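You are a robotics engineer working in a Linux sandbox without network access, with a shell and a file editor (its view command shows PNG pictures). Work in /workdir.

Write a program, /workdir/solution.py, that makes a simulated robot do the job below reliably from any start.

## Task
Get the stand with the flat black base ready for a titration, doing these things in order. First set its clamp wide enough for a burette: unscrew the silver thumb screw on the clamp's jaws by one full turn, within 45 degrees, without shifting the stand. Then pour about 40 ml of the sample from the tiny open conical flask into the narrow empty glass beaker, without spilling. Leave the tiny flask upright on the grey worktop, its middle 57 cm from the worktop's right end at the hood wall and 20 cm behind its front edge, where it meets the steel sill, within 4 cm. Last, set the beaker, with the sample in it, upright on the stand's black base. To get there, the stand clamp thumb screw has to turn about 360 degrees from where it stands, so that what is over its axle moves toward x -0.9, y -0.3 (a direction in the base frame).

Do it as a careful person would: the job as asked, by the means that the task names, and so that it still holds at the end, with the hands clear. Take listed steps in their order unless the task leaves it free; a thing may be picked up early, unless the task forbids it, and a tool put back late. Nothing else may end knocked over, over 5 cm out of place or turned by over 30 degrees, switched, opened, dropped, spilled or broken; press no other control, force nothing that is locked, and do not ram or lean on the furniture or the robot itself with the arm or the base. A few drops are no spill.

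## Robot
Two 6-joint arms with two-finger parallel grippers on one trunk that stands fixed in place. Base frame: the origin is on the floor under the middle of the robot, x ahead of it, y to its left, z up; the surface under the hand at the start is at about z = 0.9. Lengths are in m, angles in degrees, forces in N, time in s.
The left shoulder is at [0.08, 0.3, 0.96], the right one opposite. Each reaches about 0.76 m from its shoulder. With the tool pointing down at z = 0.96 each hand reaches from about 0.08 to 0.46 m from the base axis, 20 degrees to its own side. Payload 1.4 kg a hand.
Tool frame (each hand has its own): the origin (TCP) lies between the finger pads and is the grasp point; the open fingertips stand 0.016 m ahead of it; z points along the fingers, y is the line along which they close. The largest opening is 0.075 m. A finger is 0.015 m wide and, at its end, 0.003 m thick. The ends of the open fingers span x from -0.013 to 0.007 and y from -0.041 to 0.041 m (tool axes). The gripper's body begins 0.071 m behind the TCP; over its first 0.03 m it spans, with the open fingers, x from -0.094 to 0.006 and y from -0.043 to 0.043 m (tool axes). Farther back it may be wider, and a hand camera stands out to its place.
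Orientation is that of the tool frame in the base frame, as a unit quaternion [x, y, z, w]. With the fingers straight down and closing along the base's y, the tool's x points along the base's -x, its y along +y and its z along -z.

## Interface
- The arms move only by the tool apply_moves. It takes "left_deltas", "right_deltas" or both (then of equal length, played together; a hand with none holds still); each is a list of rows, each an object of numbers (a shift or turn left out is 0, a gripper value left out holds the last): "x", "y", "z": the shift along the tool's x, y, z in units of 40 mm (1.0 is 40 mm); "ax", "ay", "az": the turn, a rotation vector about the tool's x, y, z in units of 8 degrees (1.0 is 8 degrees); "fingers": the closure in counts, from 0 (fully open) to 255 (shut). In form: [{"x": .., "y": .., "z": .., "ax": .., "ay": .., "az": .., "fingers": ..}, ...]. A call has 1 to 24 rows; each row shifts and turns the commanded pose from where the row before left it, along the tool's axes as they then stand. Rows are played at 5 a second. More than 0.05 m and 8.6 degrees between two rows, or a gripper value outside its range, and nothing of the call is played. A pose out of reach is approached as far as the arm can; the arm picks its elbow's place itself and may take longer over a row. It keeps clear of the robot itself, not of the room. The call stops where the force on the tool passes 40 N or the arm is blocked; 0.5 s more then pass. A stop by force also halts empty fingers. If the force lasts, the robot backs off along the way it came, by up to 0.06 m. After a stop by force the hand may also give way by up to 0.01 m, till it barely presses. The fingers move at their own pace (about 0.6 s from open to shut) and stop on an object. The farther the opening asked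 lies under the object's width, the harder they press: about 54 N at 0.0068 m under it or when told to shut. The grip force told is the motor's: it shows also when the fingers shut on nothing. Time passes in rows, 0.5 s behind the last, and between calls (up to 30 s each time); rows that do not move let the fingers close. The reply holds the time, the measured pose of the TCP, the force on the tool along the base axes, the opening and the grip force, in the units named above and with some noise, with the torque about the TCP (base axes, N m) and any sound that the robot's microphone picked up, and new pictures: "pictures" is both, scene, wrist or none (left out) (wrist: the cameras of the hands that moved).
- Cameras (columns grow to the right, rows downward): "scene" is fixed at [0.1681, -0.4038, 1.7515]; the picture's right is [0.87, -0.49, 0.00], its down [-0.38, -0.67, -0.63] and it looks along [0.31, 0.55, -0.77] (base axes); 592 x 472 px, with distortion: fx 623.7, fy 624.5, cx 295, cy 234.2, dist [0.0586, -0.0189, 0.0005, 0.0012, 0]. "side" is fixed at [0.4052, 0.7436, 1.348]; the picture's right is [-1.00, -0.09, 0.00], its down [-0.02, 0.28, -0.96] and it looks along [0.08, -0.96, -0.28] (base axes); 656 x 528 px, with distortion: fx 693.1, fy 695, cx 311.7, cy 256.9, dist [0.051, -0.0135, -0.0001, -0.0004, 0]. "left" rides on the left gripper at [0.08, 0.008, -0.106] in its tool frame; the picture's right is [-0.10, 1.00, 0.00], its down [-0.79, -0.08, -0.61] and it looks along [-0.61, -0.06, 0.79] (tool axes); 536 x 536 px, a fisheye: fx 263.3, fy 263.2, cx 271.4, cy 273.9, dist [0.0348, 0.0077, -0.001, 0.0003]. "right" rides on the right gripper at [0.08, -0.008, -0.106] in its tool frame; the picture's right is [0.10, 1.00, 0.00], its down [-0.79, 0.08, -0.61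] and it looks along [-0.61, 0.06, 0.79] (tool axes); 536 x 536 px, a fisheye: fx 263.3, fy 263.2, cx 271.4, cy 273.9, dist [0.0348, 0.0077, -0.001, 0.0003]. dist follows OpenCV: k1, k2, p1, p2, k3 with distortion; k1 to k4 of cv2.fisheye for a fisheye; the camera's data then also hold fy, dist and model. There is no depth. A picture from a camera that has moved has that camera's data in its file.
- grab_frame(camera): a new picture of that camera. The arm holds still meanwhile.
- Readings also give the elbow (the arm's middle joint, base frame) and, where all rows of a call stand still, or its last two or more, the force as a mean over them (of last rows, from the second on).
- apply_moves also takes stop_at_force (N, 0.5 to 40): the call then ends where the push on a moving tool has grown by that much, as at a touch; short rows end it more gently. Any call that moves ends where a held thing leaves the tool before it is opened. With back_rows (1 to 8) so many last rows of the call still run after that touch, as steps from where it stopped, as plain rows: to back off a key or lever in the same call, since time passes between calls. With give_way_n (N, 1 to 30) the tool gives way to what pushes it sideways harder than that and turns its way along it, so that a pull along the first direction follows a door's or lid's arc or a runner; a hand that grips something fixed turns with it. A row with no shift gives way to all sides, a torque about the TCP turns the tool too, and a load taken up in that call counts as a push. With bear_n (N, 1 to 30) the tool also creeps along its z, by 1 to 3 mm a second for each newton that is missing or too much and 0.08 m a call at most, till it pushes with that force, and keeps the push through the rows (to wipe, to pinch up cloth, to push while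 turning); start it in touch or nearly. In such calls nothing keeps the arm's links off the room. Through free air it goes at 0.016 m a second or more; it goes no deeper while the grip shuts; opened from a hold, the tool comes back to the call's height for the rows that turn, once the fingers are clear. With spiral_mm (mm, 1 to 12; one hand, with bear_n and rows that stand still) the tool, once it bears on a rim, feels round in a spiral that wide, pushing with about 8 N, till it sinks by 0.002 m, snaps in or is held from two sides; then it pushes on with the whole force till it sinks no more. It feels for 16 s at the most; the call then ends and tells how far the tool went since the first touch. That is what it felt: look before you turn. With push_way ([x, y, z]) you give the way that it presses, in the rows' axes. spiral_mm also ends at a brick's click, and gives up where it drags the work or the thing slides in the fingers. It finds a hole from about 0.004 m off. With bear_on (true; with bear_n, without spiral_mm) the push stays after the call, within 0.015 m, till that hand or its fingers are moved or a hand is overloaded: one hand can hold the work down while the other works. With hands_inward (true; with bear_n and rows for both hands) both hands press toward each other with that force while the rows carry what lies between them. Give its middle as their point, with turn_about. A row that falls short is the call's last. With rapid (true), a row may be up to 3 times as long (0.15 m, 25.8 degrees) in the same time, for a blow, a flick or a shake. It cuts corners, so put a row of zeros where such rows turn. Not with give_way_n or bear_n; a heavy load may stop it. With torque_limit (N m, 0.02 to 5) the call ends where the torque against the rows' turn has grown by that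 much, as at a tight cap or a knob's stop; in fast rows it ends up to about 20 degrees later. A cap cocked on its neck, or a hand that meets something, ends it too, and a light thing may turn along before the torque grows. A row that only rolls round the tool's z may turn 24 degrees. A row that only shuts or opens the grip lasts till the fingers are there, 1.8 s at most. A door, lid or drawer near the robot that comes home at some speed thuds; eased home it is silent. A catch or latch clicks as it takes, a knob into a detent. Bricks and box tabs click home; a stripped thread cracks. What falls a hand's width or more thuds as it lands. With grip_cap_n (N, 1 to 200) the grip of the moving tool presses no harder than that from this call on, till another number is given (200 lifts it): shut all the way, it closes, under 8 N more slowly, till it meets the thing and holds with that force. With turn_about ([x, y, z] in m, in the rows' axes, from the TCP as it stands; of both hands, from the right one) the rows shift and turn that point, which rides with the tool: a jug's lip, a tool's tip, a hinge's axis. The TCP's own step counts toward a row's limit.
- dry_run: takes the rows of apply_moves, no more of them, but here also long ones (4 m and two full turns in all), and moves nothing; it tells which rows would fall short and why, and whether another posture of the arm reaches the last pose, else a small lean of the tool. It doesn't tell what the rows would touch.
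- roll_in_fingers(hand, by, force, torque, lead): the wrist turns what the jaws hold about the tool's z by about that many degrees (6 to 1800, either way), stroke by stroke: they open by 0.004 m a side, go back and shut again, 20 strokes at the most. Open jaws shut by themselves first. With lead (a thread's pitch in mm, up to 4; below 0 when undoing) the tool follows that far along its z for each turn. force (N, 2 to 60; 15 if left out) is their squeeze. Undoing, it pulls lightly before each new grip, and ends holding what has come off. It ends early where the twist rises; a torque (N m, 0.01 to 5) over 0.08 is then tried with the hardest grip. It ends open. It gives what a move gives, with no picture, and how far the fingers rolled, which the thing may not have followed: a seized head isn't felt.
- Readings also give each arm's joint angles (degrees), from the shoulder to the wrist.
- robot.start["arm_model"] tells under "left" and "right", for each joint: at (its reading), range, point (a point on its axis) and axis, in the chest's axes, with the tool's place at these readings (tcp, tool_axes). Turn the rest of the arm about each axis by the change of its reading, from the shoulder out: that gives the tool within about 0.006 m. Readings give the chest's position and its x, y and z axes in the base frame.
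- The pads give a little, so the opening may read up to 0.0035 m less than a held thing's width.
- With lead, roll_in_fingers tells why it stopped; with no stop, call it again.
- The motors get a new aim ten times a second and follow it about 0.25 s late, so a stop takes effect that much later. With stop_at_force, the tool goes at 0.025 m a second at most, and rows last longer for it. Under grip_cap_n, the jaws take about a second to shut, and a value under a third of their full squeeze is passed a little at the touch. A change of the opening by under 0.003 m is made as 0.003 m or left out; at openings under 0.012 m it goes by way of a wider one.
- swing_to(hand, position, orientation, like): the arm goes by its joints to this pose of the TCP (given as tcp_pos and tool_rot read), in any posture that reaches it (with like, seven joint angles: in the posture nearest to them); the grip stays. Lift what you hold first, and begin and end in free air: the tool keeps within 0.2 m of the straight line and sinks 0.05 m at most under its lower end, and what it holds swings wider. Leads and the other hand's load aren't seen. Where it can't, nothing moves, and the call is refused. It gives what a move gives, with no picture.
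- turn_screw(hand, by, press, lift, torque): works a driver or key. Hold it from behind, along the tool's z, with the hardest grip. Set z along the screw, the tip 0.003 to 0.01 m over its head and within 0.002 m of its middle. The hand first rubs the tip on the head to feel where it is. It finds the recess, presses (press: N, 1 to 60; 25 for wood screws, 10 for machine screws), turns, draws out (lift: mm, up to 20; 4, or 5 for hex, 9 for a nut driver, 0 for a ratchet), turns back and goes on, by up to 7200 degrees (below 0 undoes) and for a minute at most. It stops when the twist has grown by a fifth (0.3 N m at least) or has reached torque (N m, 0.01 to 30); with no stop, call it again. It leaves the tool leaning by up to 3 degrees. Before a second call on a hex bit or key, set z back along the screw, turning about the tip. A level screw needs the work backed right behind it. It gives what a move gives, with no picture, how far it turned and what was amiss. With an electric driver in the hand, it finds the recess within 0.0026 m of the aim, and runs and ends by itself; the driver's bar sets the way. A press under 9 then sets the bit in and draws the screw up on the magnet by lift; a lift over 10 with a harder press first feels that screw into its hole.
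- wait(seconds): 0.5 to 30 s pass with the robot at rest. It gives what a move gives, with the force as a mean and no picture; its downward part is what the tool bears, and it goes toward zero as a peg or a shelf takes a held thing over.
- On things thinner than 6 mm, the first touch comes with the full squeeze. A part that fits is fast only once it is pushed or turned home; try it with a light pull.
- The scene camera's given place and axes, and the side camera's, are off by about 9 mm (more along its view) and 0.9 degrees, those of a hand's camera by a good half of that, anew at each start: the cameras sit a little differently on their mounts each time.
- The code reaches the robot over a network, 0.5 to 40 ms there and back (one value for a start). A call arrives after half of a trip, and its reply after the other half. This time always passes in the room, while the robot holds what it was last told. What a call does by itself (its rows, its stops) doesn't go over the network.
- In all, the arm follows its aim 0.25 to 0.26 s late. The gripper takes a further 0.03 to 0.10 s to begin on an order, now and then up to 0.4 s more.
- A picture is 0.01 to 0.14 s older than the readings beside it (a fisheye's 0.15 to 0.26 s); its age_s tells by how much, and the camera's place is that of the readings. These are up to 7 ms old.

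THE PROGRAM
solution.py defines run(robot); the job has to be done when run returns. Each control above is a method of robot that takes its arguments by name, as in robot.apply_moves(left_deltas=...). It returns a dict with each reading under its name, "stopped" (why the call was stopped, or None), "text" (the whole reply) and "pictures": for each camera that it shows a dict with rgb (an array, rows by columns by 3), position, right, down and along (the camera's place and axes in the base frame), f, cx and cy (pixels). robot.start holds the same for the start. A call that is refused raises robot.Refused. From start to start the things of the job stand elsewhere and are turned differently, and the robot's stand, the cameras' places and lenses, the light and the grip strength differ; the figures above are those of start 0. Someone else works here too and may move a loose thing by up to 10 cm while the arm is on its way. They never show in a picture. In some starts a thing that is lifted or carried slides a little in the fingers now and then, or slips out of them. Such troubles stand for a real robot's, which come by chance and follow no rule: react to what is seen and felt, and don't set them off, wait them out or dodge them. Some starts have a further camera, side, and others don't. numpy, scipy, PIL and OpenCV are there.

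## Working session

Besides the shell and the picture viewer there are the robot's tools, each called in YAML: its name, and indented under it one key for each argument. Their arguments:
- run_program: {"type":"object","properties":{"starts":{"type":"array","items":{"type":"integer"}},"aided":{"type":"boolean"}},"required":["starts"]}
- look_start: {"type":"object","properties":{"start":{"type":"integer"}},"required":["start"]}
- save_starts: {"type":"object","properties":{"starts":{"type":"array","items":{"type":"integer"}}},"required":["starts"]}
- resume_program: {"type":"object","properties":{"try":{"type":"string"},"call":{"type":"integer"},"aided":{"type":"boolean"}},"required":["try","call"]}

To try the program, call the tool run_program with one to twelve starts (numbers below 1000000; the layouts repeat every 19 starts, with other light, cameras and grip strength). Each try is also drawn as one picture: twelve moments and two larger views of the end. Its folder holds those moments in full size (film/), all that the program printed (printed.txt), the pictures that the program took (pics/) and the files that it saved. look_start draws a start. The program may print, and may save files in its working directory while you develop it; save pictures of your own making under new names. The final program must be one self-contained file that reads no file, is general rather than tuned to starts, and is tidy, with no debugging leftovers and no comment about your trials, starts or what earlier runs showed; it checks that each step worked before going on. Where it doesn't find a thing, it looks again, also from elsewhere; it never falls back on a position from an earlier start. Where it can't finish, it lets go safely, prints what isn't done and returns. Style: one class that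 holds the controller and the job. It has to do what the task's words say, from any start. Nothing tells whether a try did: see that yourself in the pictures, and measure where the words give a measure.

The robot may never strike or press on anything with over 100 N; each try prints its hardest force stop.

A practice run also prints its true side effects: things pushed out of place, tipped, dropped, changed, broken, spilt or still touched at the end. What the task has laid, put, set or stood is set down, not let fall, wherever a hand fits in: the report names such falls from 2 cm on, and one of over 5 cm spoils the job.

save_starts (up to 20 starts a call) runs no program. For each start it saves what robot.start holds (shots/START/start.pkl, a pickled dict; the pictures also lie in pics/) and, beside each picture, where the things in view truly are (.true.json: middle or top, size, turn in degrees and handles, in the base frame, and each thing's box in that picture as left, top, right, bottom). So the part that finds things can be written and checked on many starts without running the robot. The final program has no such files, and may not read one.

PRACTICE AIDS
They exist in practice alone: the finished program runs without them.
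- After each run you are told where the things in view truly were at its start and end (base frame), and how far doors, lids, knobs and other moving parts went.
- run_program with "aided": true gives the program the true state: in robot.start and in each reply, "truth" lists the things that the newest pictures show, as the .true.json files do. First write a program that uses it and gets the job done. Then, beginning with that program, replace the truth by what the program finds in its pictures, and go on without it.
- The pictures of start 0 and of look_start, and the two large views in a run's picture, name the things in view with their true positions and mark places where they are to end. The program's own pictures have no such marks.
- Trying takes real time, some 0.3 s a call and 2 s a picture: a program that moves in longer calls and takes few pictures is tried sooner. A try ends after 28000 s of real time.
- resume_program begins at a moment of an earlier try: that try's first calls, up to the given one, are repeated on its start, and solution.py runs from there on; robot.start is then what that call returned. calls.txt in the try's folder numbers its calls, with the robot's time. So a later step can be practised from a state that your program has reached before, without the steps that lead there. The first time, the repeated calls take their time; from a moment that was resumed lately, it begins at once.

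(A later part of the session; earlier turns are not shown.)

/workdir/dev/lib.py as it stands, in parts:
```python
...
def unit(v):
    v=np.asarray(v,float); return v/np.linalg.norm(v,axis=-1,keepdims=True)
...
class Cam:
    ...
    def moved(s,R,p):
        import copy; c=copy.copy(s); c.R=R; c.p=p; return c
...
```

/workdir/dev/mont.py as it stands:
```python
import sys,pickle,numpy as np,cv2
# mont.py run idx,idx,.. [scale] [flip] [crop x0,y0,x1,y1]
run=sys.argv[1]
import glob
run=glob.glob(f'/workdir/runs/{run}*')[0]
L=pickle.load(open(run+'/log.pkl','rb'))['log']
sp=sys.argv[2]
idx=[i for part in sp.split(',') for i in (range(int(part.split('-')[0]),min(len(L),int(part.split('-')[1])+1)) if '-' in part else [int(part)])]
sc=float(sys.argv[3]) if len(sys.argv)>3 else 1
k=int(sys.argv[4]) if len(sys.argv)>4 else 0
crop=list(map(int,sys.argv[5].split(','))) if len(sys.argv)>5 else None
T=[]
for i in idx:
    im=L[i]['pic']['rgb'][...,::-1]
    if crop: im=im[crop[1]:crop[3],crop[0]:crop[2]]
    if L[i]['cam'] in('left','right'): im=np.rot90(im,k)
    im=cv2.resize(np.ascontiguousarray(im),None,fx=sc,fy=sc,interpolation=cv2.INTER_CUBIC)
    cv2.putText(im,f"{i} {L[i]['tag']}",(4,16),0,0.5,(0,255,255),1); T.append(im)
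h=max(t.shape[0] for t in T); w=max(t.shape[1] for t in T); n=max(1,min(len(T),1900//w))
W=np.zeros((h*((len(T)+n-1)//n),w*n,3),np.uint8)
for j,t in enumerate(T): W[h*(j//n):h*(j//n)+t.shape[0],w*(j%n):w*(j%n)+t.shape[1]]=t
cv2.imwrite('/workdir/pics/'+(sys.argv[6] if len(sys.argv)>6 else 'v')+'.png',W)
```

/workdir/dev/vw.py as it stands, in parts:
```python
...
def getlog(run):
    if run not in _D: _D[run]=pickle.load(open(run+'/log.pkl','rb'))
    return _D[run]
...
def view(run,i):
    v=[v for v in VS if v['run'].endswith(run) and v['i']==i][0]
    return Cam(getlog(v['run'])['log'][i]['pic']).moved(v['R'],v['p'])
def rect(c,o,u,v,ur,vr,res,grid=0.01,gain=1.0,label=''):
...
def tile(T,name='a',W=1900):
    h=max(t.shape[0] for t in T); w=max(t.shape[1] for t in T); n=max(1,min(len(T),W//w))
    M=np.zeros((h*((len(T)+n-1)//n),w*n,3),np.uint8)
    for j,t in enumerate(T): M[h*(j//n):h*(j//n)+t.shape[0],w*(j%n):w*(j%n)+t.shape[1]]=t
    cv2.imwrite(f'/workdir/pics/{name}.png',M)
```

View /workdir/pics/a.png

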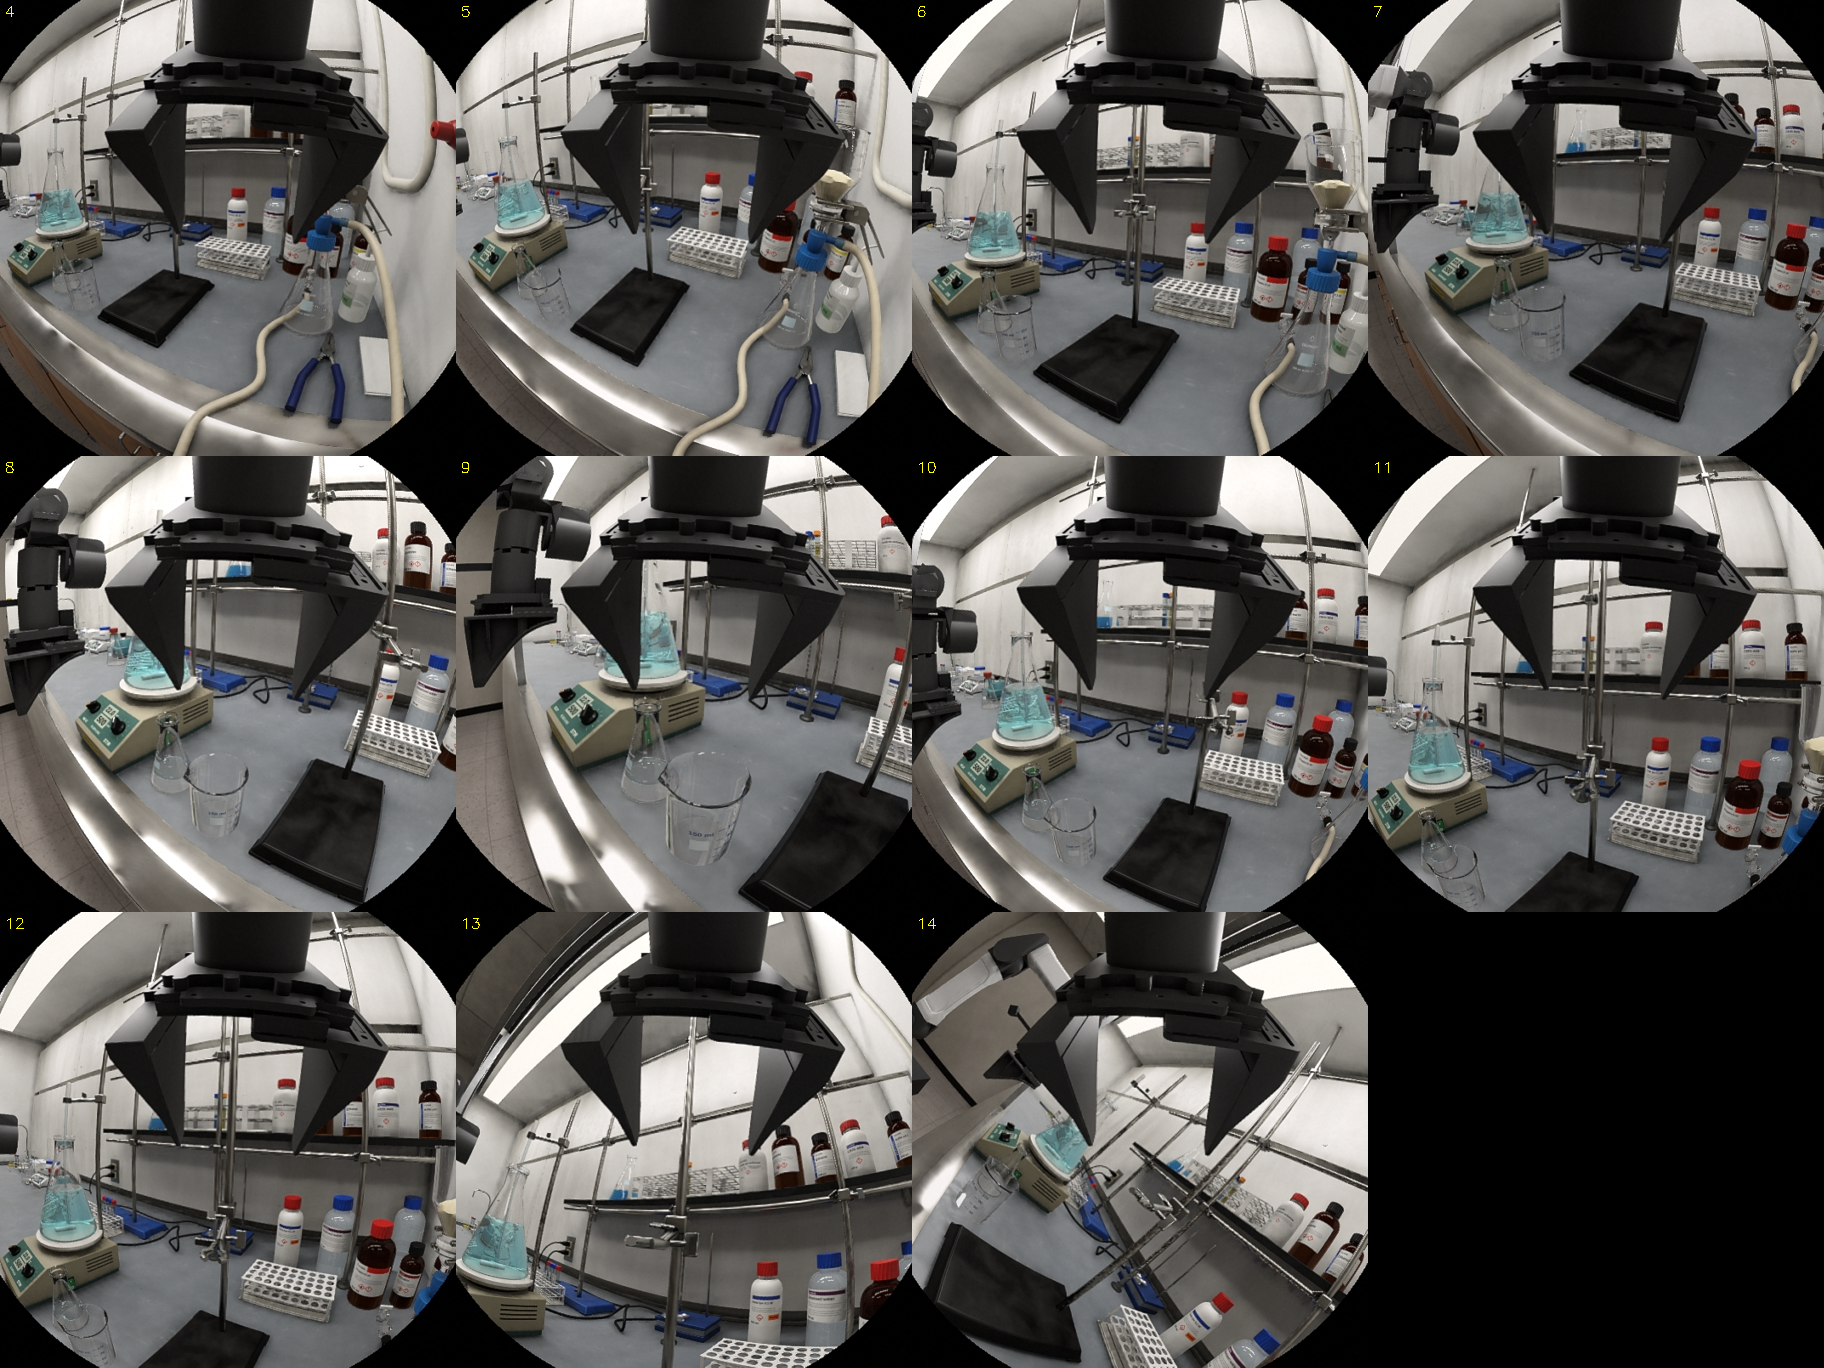

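View /workdir/pics/b.png

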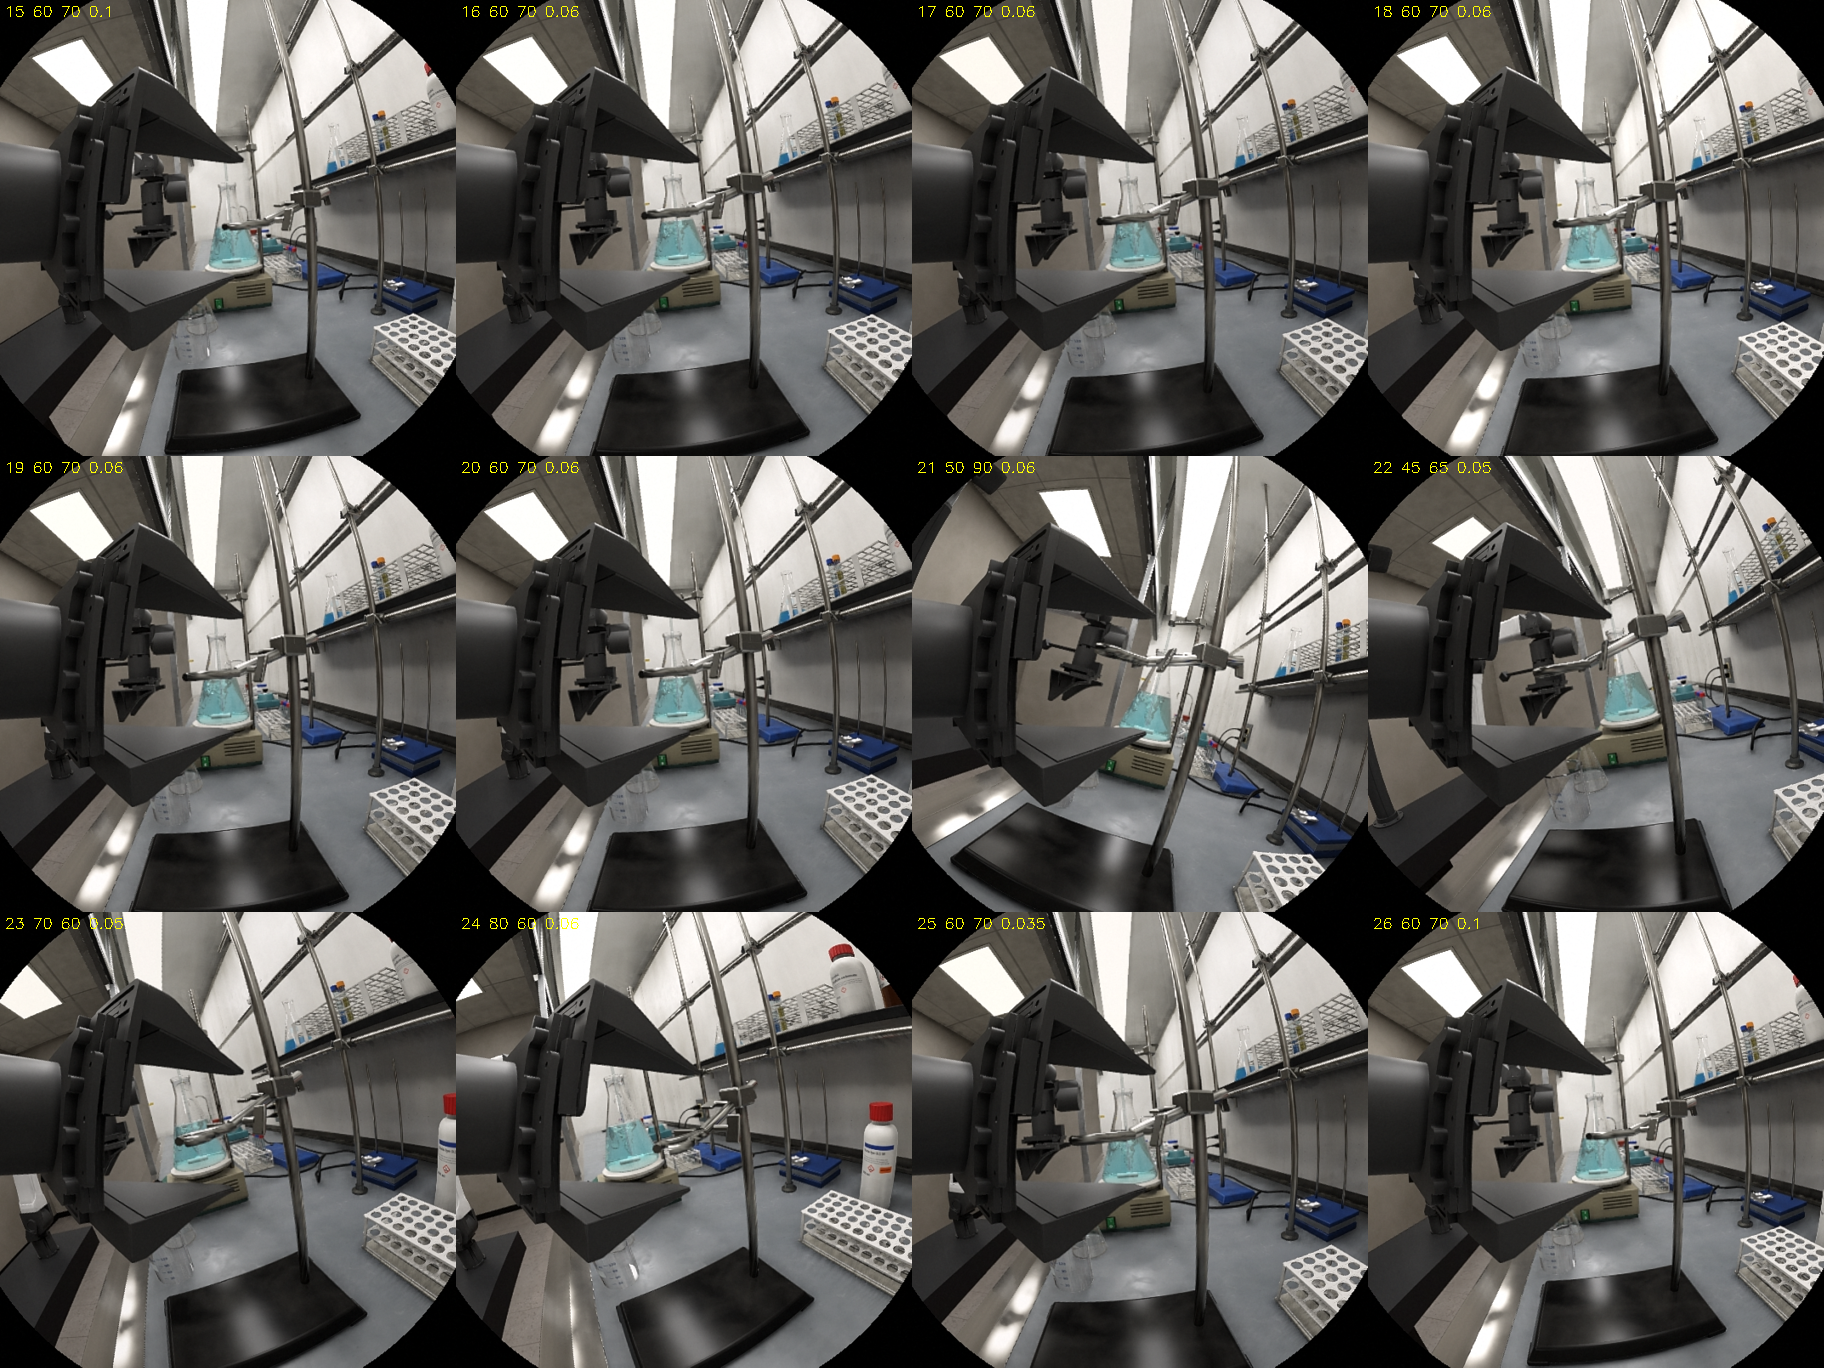

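```bash
cd /workdir/dev; cat > f1.py <<'E'
from vw import *
L=getlog('/workdir/runs/004_start0')['log']
T=[]
for i in (0,1,3,5,6,8):
    l=L[i]; c=Cam(l['pic']); h=l['cam']; p=np.array(l['read'][h+'_tcp_pos']); R=Rot.from_quat(l['read'][h+'_tool_rot']).as_matrix()
    c=c.moved(R.T@c.R,R.T@(c.p-p)); print(i,c.p,l['read'][h+'_grip_width'])
    T.append(rect(c,[0.007,0,0],[0,-1,0],[0,0,-1],(-0.078,0.078),(-0.03,0.075),0.00025,gain=1.8,label=str(i)))
tile(T)
E
python3 f1.py; python3 mont.py 004 10-14 1.15 2 0,0,536,536 b
```

```text
0 [ 0.0793  0.0081 -0.1064] 0.075
1 [ 0.0795  0.0082 -0.1065] 0.05
3 [ 0.08    0.0082 -0.1063] 0.0
5 [ 0.0795 -0.0079 -0.1057] 0.075
6 [ 0.0794 -0.008  -0.1059] 0.05
8 [ 0.0794 -0.0077 -0.1058] 0.0
```

View /workdir/pics/a.png

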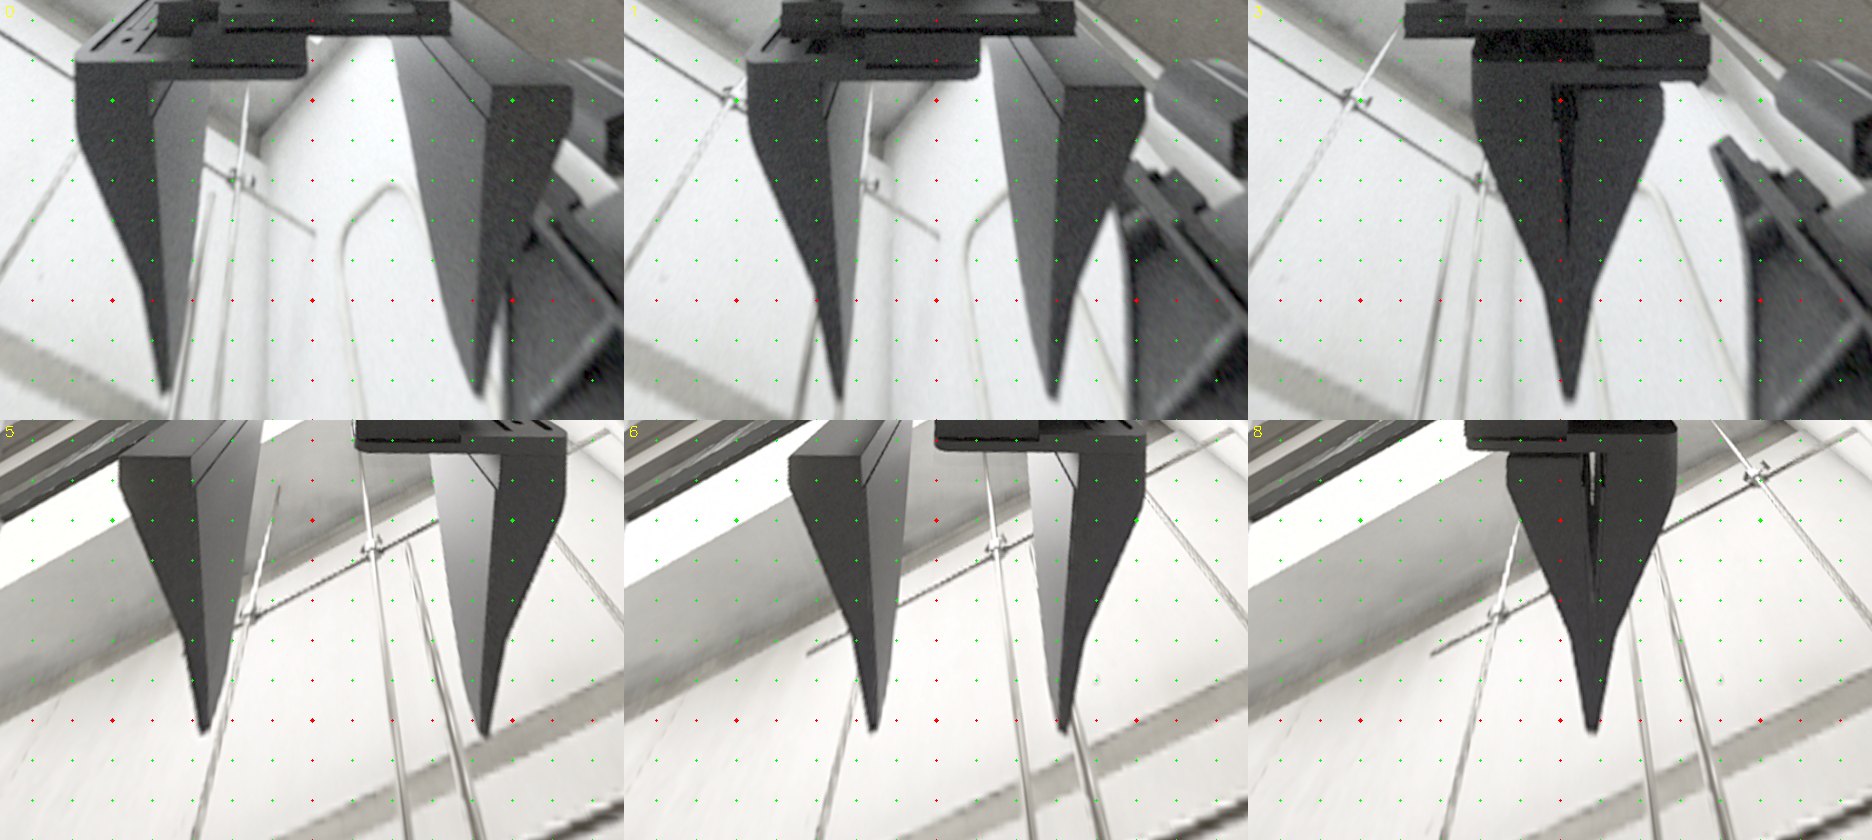

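View /workdir/pics/b.png

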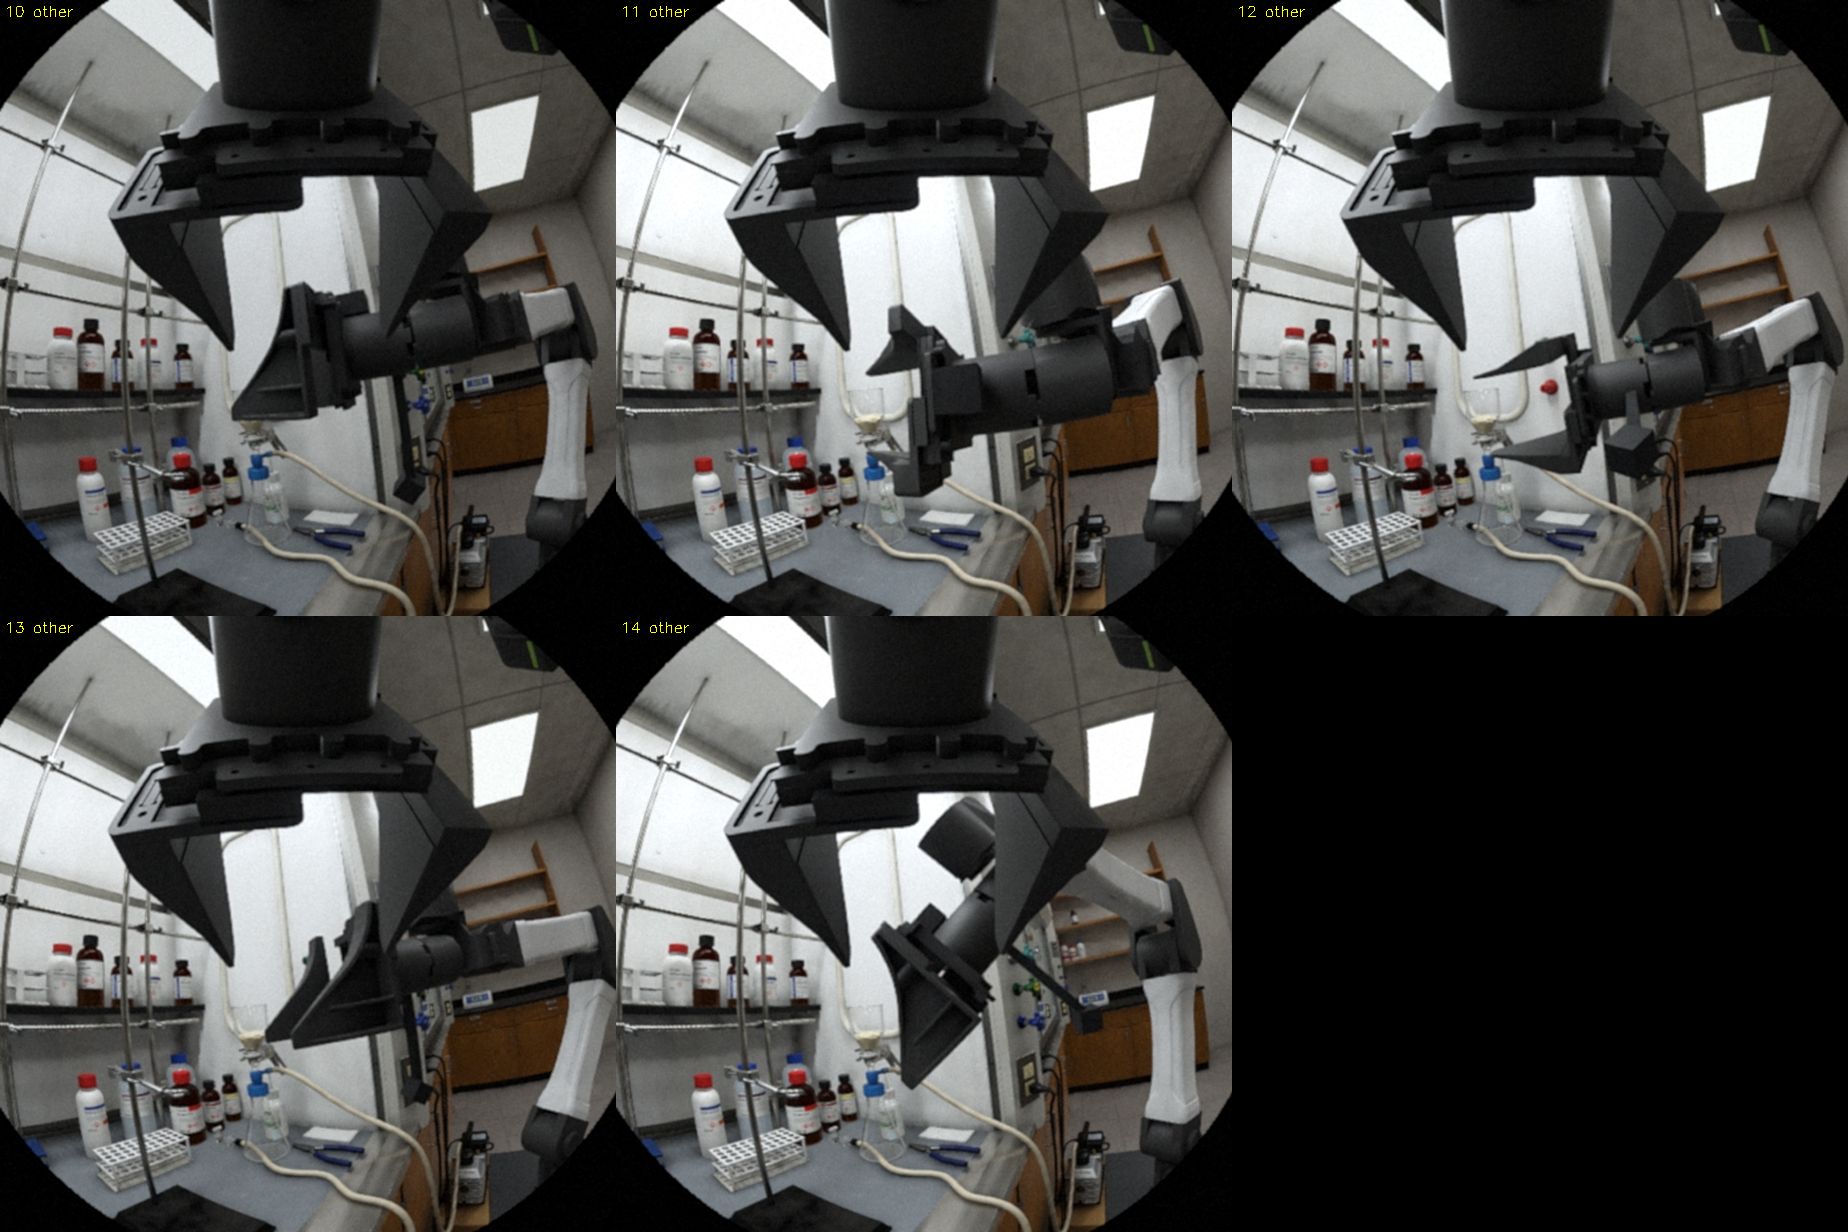

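```bash
cd /workdir/dev; cat sfm2.py; cat err2.py
```

```text
from sfm import *
from scipy.sparse.csgraph import connected_components
import scipy.sparse as sp
V,off,E=pickle.load(open('sfm1.pkl','rb'))
N=off[-1]; vid=np.repeat(np.arange(len(V)),np.diff(off))
loc=np.vstack([v['rays']@v['cam'].R for v in V])
R0=np.array([v['cam'].R for v in V]); p0=np.array([v['cam'].p for v in V]); F=np.array([v['cam'].f[0] for v in V])
hand=np.array([v['cam'].fish for v in V]); sr=np.where(hand,0.05,0.015); sp_=np.where(hand,0.01,0.009)
R,p=R0.copy(),p0.copy()
for thr in (None,3.0,1.5):
    e=E
    if thr:
        ra=np.einsum('nij,nj->ni',R[vid[E[:,0]]],loc[E[:,0]]); rb=np.einsum('nij,nj->ni',R[vid[E[:,1]]],loc[E[:,1]]); t=p[vid[E[:,1]]]-p[vid[E[:,0]]]
        e=E[np.abs((unit(np.cross(t,ra))*rb).sum(1))*263<thr]
    n,lab=connected_components(sp.coo_matrix((np.ones(len(e)),e.T),shape=(N,N)),directed=False)
    order=np.argsort(lab); cut=np.flatnonzero(np.diff(lab[order]))+1
    X=[];ci=[];pi=[];ob=[]
    for g in np.split(order,cut):
        if len(g)<4: continue
        c=vid[g]
        if len(set(c))<0.8*len(c): continue
        r=np.einsum('nij,nj->ni',R[c],loc[g])
        if np.linalg.norm(p[c].std(0))<0.015: continue
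        x=tri(p[c],r); d=x-p[c]
        if np.linalg.norm(d,axis=1).min()<0.07 or np.linalg.norm(d,axis=1).max()>3 or np.median((unit(d)*r).sum(1))<(0.995 if not thr else 0.9999): continue
        ci+=list(c); pi+=[len(X)]*len(c); ob+=list(g); X.append(x)
    X,ci,pi,ob=map(np.array,(X,ci,pi,ob))
    for hub in ((20,6,2,1) if not thr else (1.5,0.7)):
        R,p,X,err=ba(R,p,X,ci,pi,loc[ob],F[ci],R0,p0,sr,sp_,it=5,hub=hub)
        print(thr,hub,len(X),len(ci),np.percentile(err,[50,75,90]))
pickle.dump(dict(R=R,p=p,X=X,ci=ci,pi=pi,ob=ob,err=err),open('sfm2.pkl','wb'))
for k,v in enumerate(V):
    if 'start0' in v['run'] and '003' in v['run']: print(v['i'],v['name'],((ci==k)&(err<1)).sum(),np.degrees(rvec(R[k]@R0[k].T)).round(2),((p[k]-p0[k])*1000).round(1))
from lib import *
import sys
groups=pickle.load(open('groups.pkl','rb'))
def skew(v): return np.array([[0,-v[2],v[1]],[v[2],0,-v[0]],[-v[1],v[0],0]])
def design(e,mode):
    J=np.vstack([e['Ax'].T,np.cross(e['Ax'],e['cp']-e['P']).T])
    M=np.zeros((6,6)); M[:3,:3]=e['cR']; M[3:,3:]=e['cR']
    cols=[J,M]; sig=[0.04]*6+[0.009]*3+[0.004]*3
    if 's' in mode: cols.append(J*e['tau']); sig+=[0.01]*6
    if 'b' in mode: cols.append(J*np.tanh(e['tau']/0.05)); sig+=[0.01]*6
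    if 'g' in mode: cols.append(J*(e['q']-np.radians([0,0,90,45,90,0]))); sig+=[0.01]*6
    if 'B' in mode:
        G=np.zeros((6,6)); G[:3,:3]=np.eye(3); G[3:,:3]=-skew(e['cp']-e['P'][0]); G[3:,3:]=np.eye(3); cols.append(G); sig+=[0.01]*3+[0.003]*3
    return np.hstack(cols),np.array(sig)
for mode in sys.argv[1:]:
    n=design(list(groups.values())[0][0],mode)[0].shape[1]; N=n*len(groups)+7; A=[];b=[];gi=[]
    w=np.r_[[1/0.002]*3,[1/0.0008]*3]
    for g,(k,L) in enumerate(groups.items()):
        for e in L:
            J,sig=design(e,mode); a=np.zeros((6,N)); a[:,7+g*n:7+g*n+n]=J
            r=e['cp']-e['o']-[0.45,0,1.0]; a[:3,:3]=np.eye(3); a[3:,:3]=-skew(r); a[3:,3:6]=np.eye(3); a[3:,6]=r
            A.append(a*w[:,None]); b.append(np.r_[e['dr'],e['dp']]*w); gi.append(g)
    A=np.vstack(A); b=np.concatenate(b); gi=np.array(gi); pri=1/np.r_[[0.02]*7,np.tile(sig,len(groups))]
    x=np.linalg.solve(A.T@A+np.diag(pri**2),A.T@b); r=(b-A@x).reshape(-1,6)/w
    print(mode,'gauge',np.degrees(x[:3]),x[3:7])
    for g,k in enumerate(groups):
        y=x[7+g*n:7+g*n+n]; rr=r[gi==g]
        print(' ',k,'rms deg',np.degrees(rr[:,:3].std(0)).round(2),'mm',(rr[:,3:].std(0)*1000).round(1),'dq',np.degrees(y[:6]).round(1),'mount',np.degrees(y[6:9]).round(1),(y[9:12]*1000).round(1),np.degrees(y[12:]).round(2))
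for e,rr in zip(groups[('0','right')],r[gi==0]): print(e['i'],np.degrees(rr[:3]).round(2),(rr[3:]*1000).round(1),e['tau'].round(2),(e['fkerr']*1000).round(1))
```

```bash
cd /workdir/dev; cat > f2.py <<'E'
from vw import *
L=getlog('/workdir/runs/004_start0')['log']
T=[]
for i in (10,13,14):
    l=L[i]; c=Cam(l['pic']); h='right'; p=np.array(l['read'][h+'_tcp_pos']); R=Rot.from_quat(l['read'][h+'_tool_rot']).as_matrix()
    c=c.moved(R.T@c.R,R.T@(c.p-p)); print(i,c.p,l['read'][h+'_grip_width'])
    T.append(rect(c,[0,0.0375,0],[0,0,-1],[-1,0,0],(-0.06,0.09),(-0.04,0.11),0.00025,gain=1.8,label=str(i)))
tile(T)
E
python3 f2.py; cat sfm.py
```

```text
10 [-0.0141  0.2521 -0.1334] 0.075
13 [-0.0199  0.2355  0.0664] 0.075
14 [-0.0062  0.2558 -0.0729] 0.075
from lib import *
import glob,sys,itertools,time
def views(run):
    D=pickle.load(open(run+'/log.pkl','rb')); T={t['name']:t for t in D['start']['truth']}
    o=np.array(T['hood worktop']['centre'])-[0.725,0.905,0.885]
    return D,o
def gripmask(L,cam):
    ims=[l['pic']['rgb'].max(2) for l in L if l['cam']==cam]
    m=np.percentile(ims,75,axis=0)<np.percentile(np.array(ims),50)*0.85
    sd=np.std(np.array(ims,float),axis=0)
    m=cv2.morphologyEx((m&(sd<28)).astype(np.uint8),cv2.MORPH_CLOSE,np.ones((9,9)))
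    return cv2.dilate(m,np.ones((13,13)))
def feats(rgb,mask):
    g=cv2.cvtColor(rgb,cv2.COLOR_RGB2GRAY); g=cv2.createCLAHE(2,(4,4)).apply(g)
    s=cv2.SIFT_create(2500,contrastThreshold=0.02,enable_precise_upscale=True)
    k,d=s.detectAndCompute(g,None if mask is None else (1-mask)*255)
    d=np.sqrt(d/d.sum(1,keepdims=True)).astype(np.float32)
    return np.array([p.pt for p in k]),d
def match(a,b):
    S=a['d']@b['d'].T
    ra,rb=a['rays'],b['rays']; t=b['cam'].p-a['cam'].p
    if np.linalg.norm(t)>0.05:
        n=np.cross(unit(t),ra); S=np.where(np.abs(unit(n)@rb.T)<0.2,S,0)
    else: S=np.where(ra@rb.T>0.9,S,0)
    j=S.argmax(1); i=np.arange(len(j)); s1=S[i,j]; back=S.argmax(0)[j]==i; S[i,j]=0; s2=S.max(1)
    ok=back&((2-2*s1)<0.64*(2-2*s2))&(s1>0.85)
    i,j=i[ok],j[ok]
    if len(i)<20: return None
    xa=ra[i]@a['cam'].R; xb=rb[j]@b['cam'].R
    g=(xa[:,2]>0.3)&(xb[:,2]>0.3); i,j,xa,xb=i[g],j[g],xa[g],xb[g]
    if len(i)<20: return None
    E,m=cv2.findEssentialMat(xa[:,:2]/xa[:,2:],xb[:,:2]/xb[:,2:],np.eye(3),cv2.USAC_MAGSAC,0.999,0.005)
    if m is None or m.sum()<18: return None
    m=m.ravel()>0; return i[m],j[m]
def ba(R,p,X,ci,pi,obs,f,R0,p0,sr,sp,it=15,hub=1.0,fixX=None):
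    # obs: unit rays in camera frame
    nc=len(R); e1=unit(np.cross(obs,[0,1,0.])); e2=np.cross(obs,e1); B=np.stack([e1,e2],1)*f[:,None,None]
    for k in range(it):
        d=np.einsum('nji,nj->ni',R[ci],X[pi]-p[ci]); n=np.linalg.norm(d,axis=1); u=d/n[:,None]
        r=np.einsum('nij,nj->ni',B,u); err=np.linalg.norm(r,axis=1)
        w=1/(1+(err/hub)**2)/0.4**2
        Ju=np.einsum('nij,njk->nik',B,(np.eye(3)-u[:,:,None]*u[:,None,:])/n[:,None,None])
        JX=np.einsum('nij,nkj->nik',Ju,R[ci])
        JR=np.cross(JX,(X[pi]-p[ci])[:,None,:])
        Jc=np.concatenate([JR,-JX],2)
        V=np.zeros((len(X),3,3)); np.add.at(V,pi,np.einsum('n,nij,nik->njk',w,JX,JX)); V+=np.eye(3)*(30 if fixX is None else 1e14)
        gX=np.zeros((len(X),3)); np.add.at(gX,pi,np.einsum('n,nij,ni->nj',w,JX,r))
        U=np.zeros((nc,6,6)); np.add.at(U,ci,np.einsum('n,nij,nik->njk',w,Jc,Jc))
        gc=np.zeros((nc,6)); np.add.at(gc,ci,np.einsum('n,nij,ni->nj',w,Jc,r))
        pw=np.c_[np.repeat(1/sr[:,None]**2,3,1),np.repeat(1/sp[:,None]**2,3,1)]
        gc+=pw*np.c_[Rot.from_matrix(R@R0.transpose(0,2,1)).as_rotvec(),p-p0]
        import scipy.sparse as sp_
        Wb=np.einsum('n,nij,nik->njk',w,Jc,JX); Vi=np.linalg.inv(V)
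        rows=(ci[:,None,None]*6+np.arange(6)[None,:,None]+np.zeros((1,1,3),int)).ravel(); cols=(pi[:,None,None]*3+np.arange(3)[None,None,:]+np.zeros((1,6,1),int)).ravel()
        Wm=sp_.csr_matrix((Wb.ravel(),(rows,cols)),shape=(nc*6,len(X)*3)); Y=sp_.csr_matrix(((Wb@Vi[pi]).ravel(),(rows,cols)),shape=Wm.shape)
        S=-(Y@Wm.T).toarray()
        for c in range(nc): S[6*c:6*c+6,6*c:6*c+6]+=U[c]+np.diag(pw[c])
        dc=-np.linalg.solve(S,gc.ravel()-Y@gX.ravel())
        dX=-np.einsum('nij,nj->ni',Vi,gX+(Wm.T@dc).reshape(-1,3)); dc=dc.reshape(nc,6)
        R=Rot.from_rotvec(dc[:,:3]).as_matrix()@R; p=p+dc[:,3:]; X=X+dX
    return R,p,X,err
def tri(p,r):
    A=np.eye(3)[None]-r[:,:,None]*r[:,None,:]; return np.linalg.solve(A.sum(0)+1e-9*np.eye(3),np.einsum('nij,nj->i',A,p))
if __name__=='__main__':
    V=[]
    for run in sorted(glob.glob('/workdir/runs/00[23]_*')):
        D,o=views(run); L=D['log']; M={c:gripmask(L,c) for c in('left','right')}
        for i,l in enumerate(L):
            c=Cam(l['pic']); c.p=c.p-o; uv,d=feats(c.rgb,M.get(l['cam']))
            V.append(dict(run=run,i=i,name=l['cam'],cam=c,uv=uv,d=d,rays=c.ray(uv),o=o))
    print(len(V),np.mean([len(v['uv']) for v in V]))
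    off=np.cumsum([0]+[len(v['uv']) for v in V]); E=[]
    dist=np.array([[np.linalg.norm(a['cam'].p-b['cam'].p)+0.25*np.linalg.norm(a['cam'].R[:,2]-b['cam'].R[:,2]) for b in V] for a in V])
    rng=np.random.default_rng(0); pairs=set()
    for a in range(len(V)):
        o=np.argsort(dist[a])[1:]
        for b in list(o[:6])+list(rng.choice(o[6:70],16,replace=False)): pairs.add((min(a,b),max(a,b)))
    for a,b in pairs:
        m=match(V[a],V[b])
        if m: E.append(np.c_[m[0]+off[a],m[1]+off[b]])
    print(len(pairs),len(E)); E=np.vstack(E)
    for v in V: v['cam'].rgb=None; v['cam'].d=None; v['d']=v['d'].astype(np.float16)
    pickle.dump((V,off,E),open('sfm1.pkl','wb'))
```

View /workdir/pics/a.png

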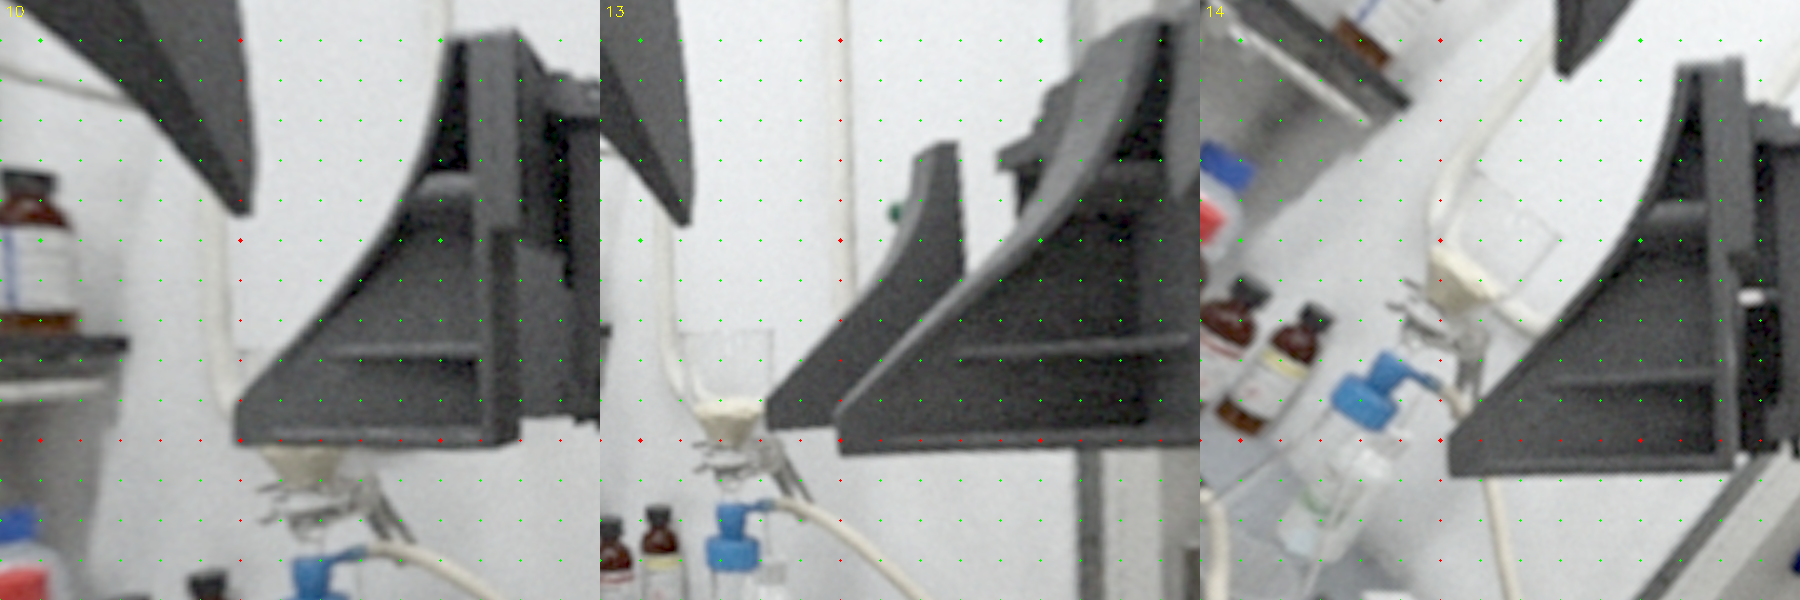

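```bash
cd /workdir/dev; cat > f3.py <<'E'
from vw import *
W=np.array([0.558,-0.095,1.11]); T=[]
for run,ids in (('003_start0',(11,12,13,16,21,22,23,24)),('003_start7',(16,22,24,13))):
  for i in ids:
    c=view(run,i); d=unit(W-c.p); u=unit(np.cross(d,[0,0,1])); v=np.cross(u,d)
    T.append(rect(c,W,u,v,(-0.05,0.044),(-0.03,0.04),0.0002,grid=0,gain=1.0,label=f'{run} {i} {(c.p-W).round(3)}'))
tile(T)
E
python3 f3.py
```

```text
(no output)
```

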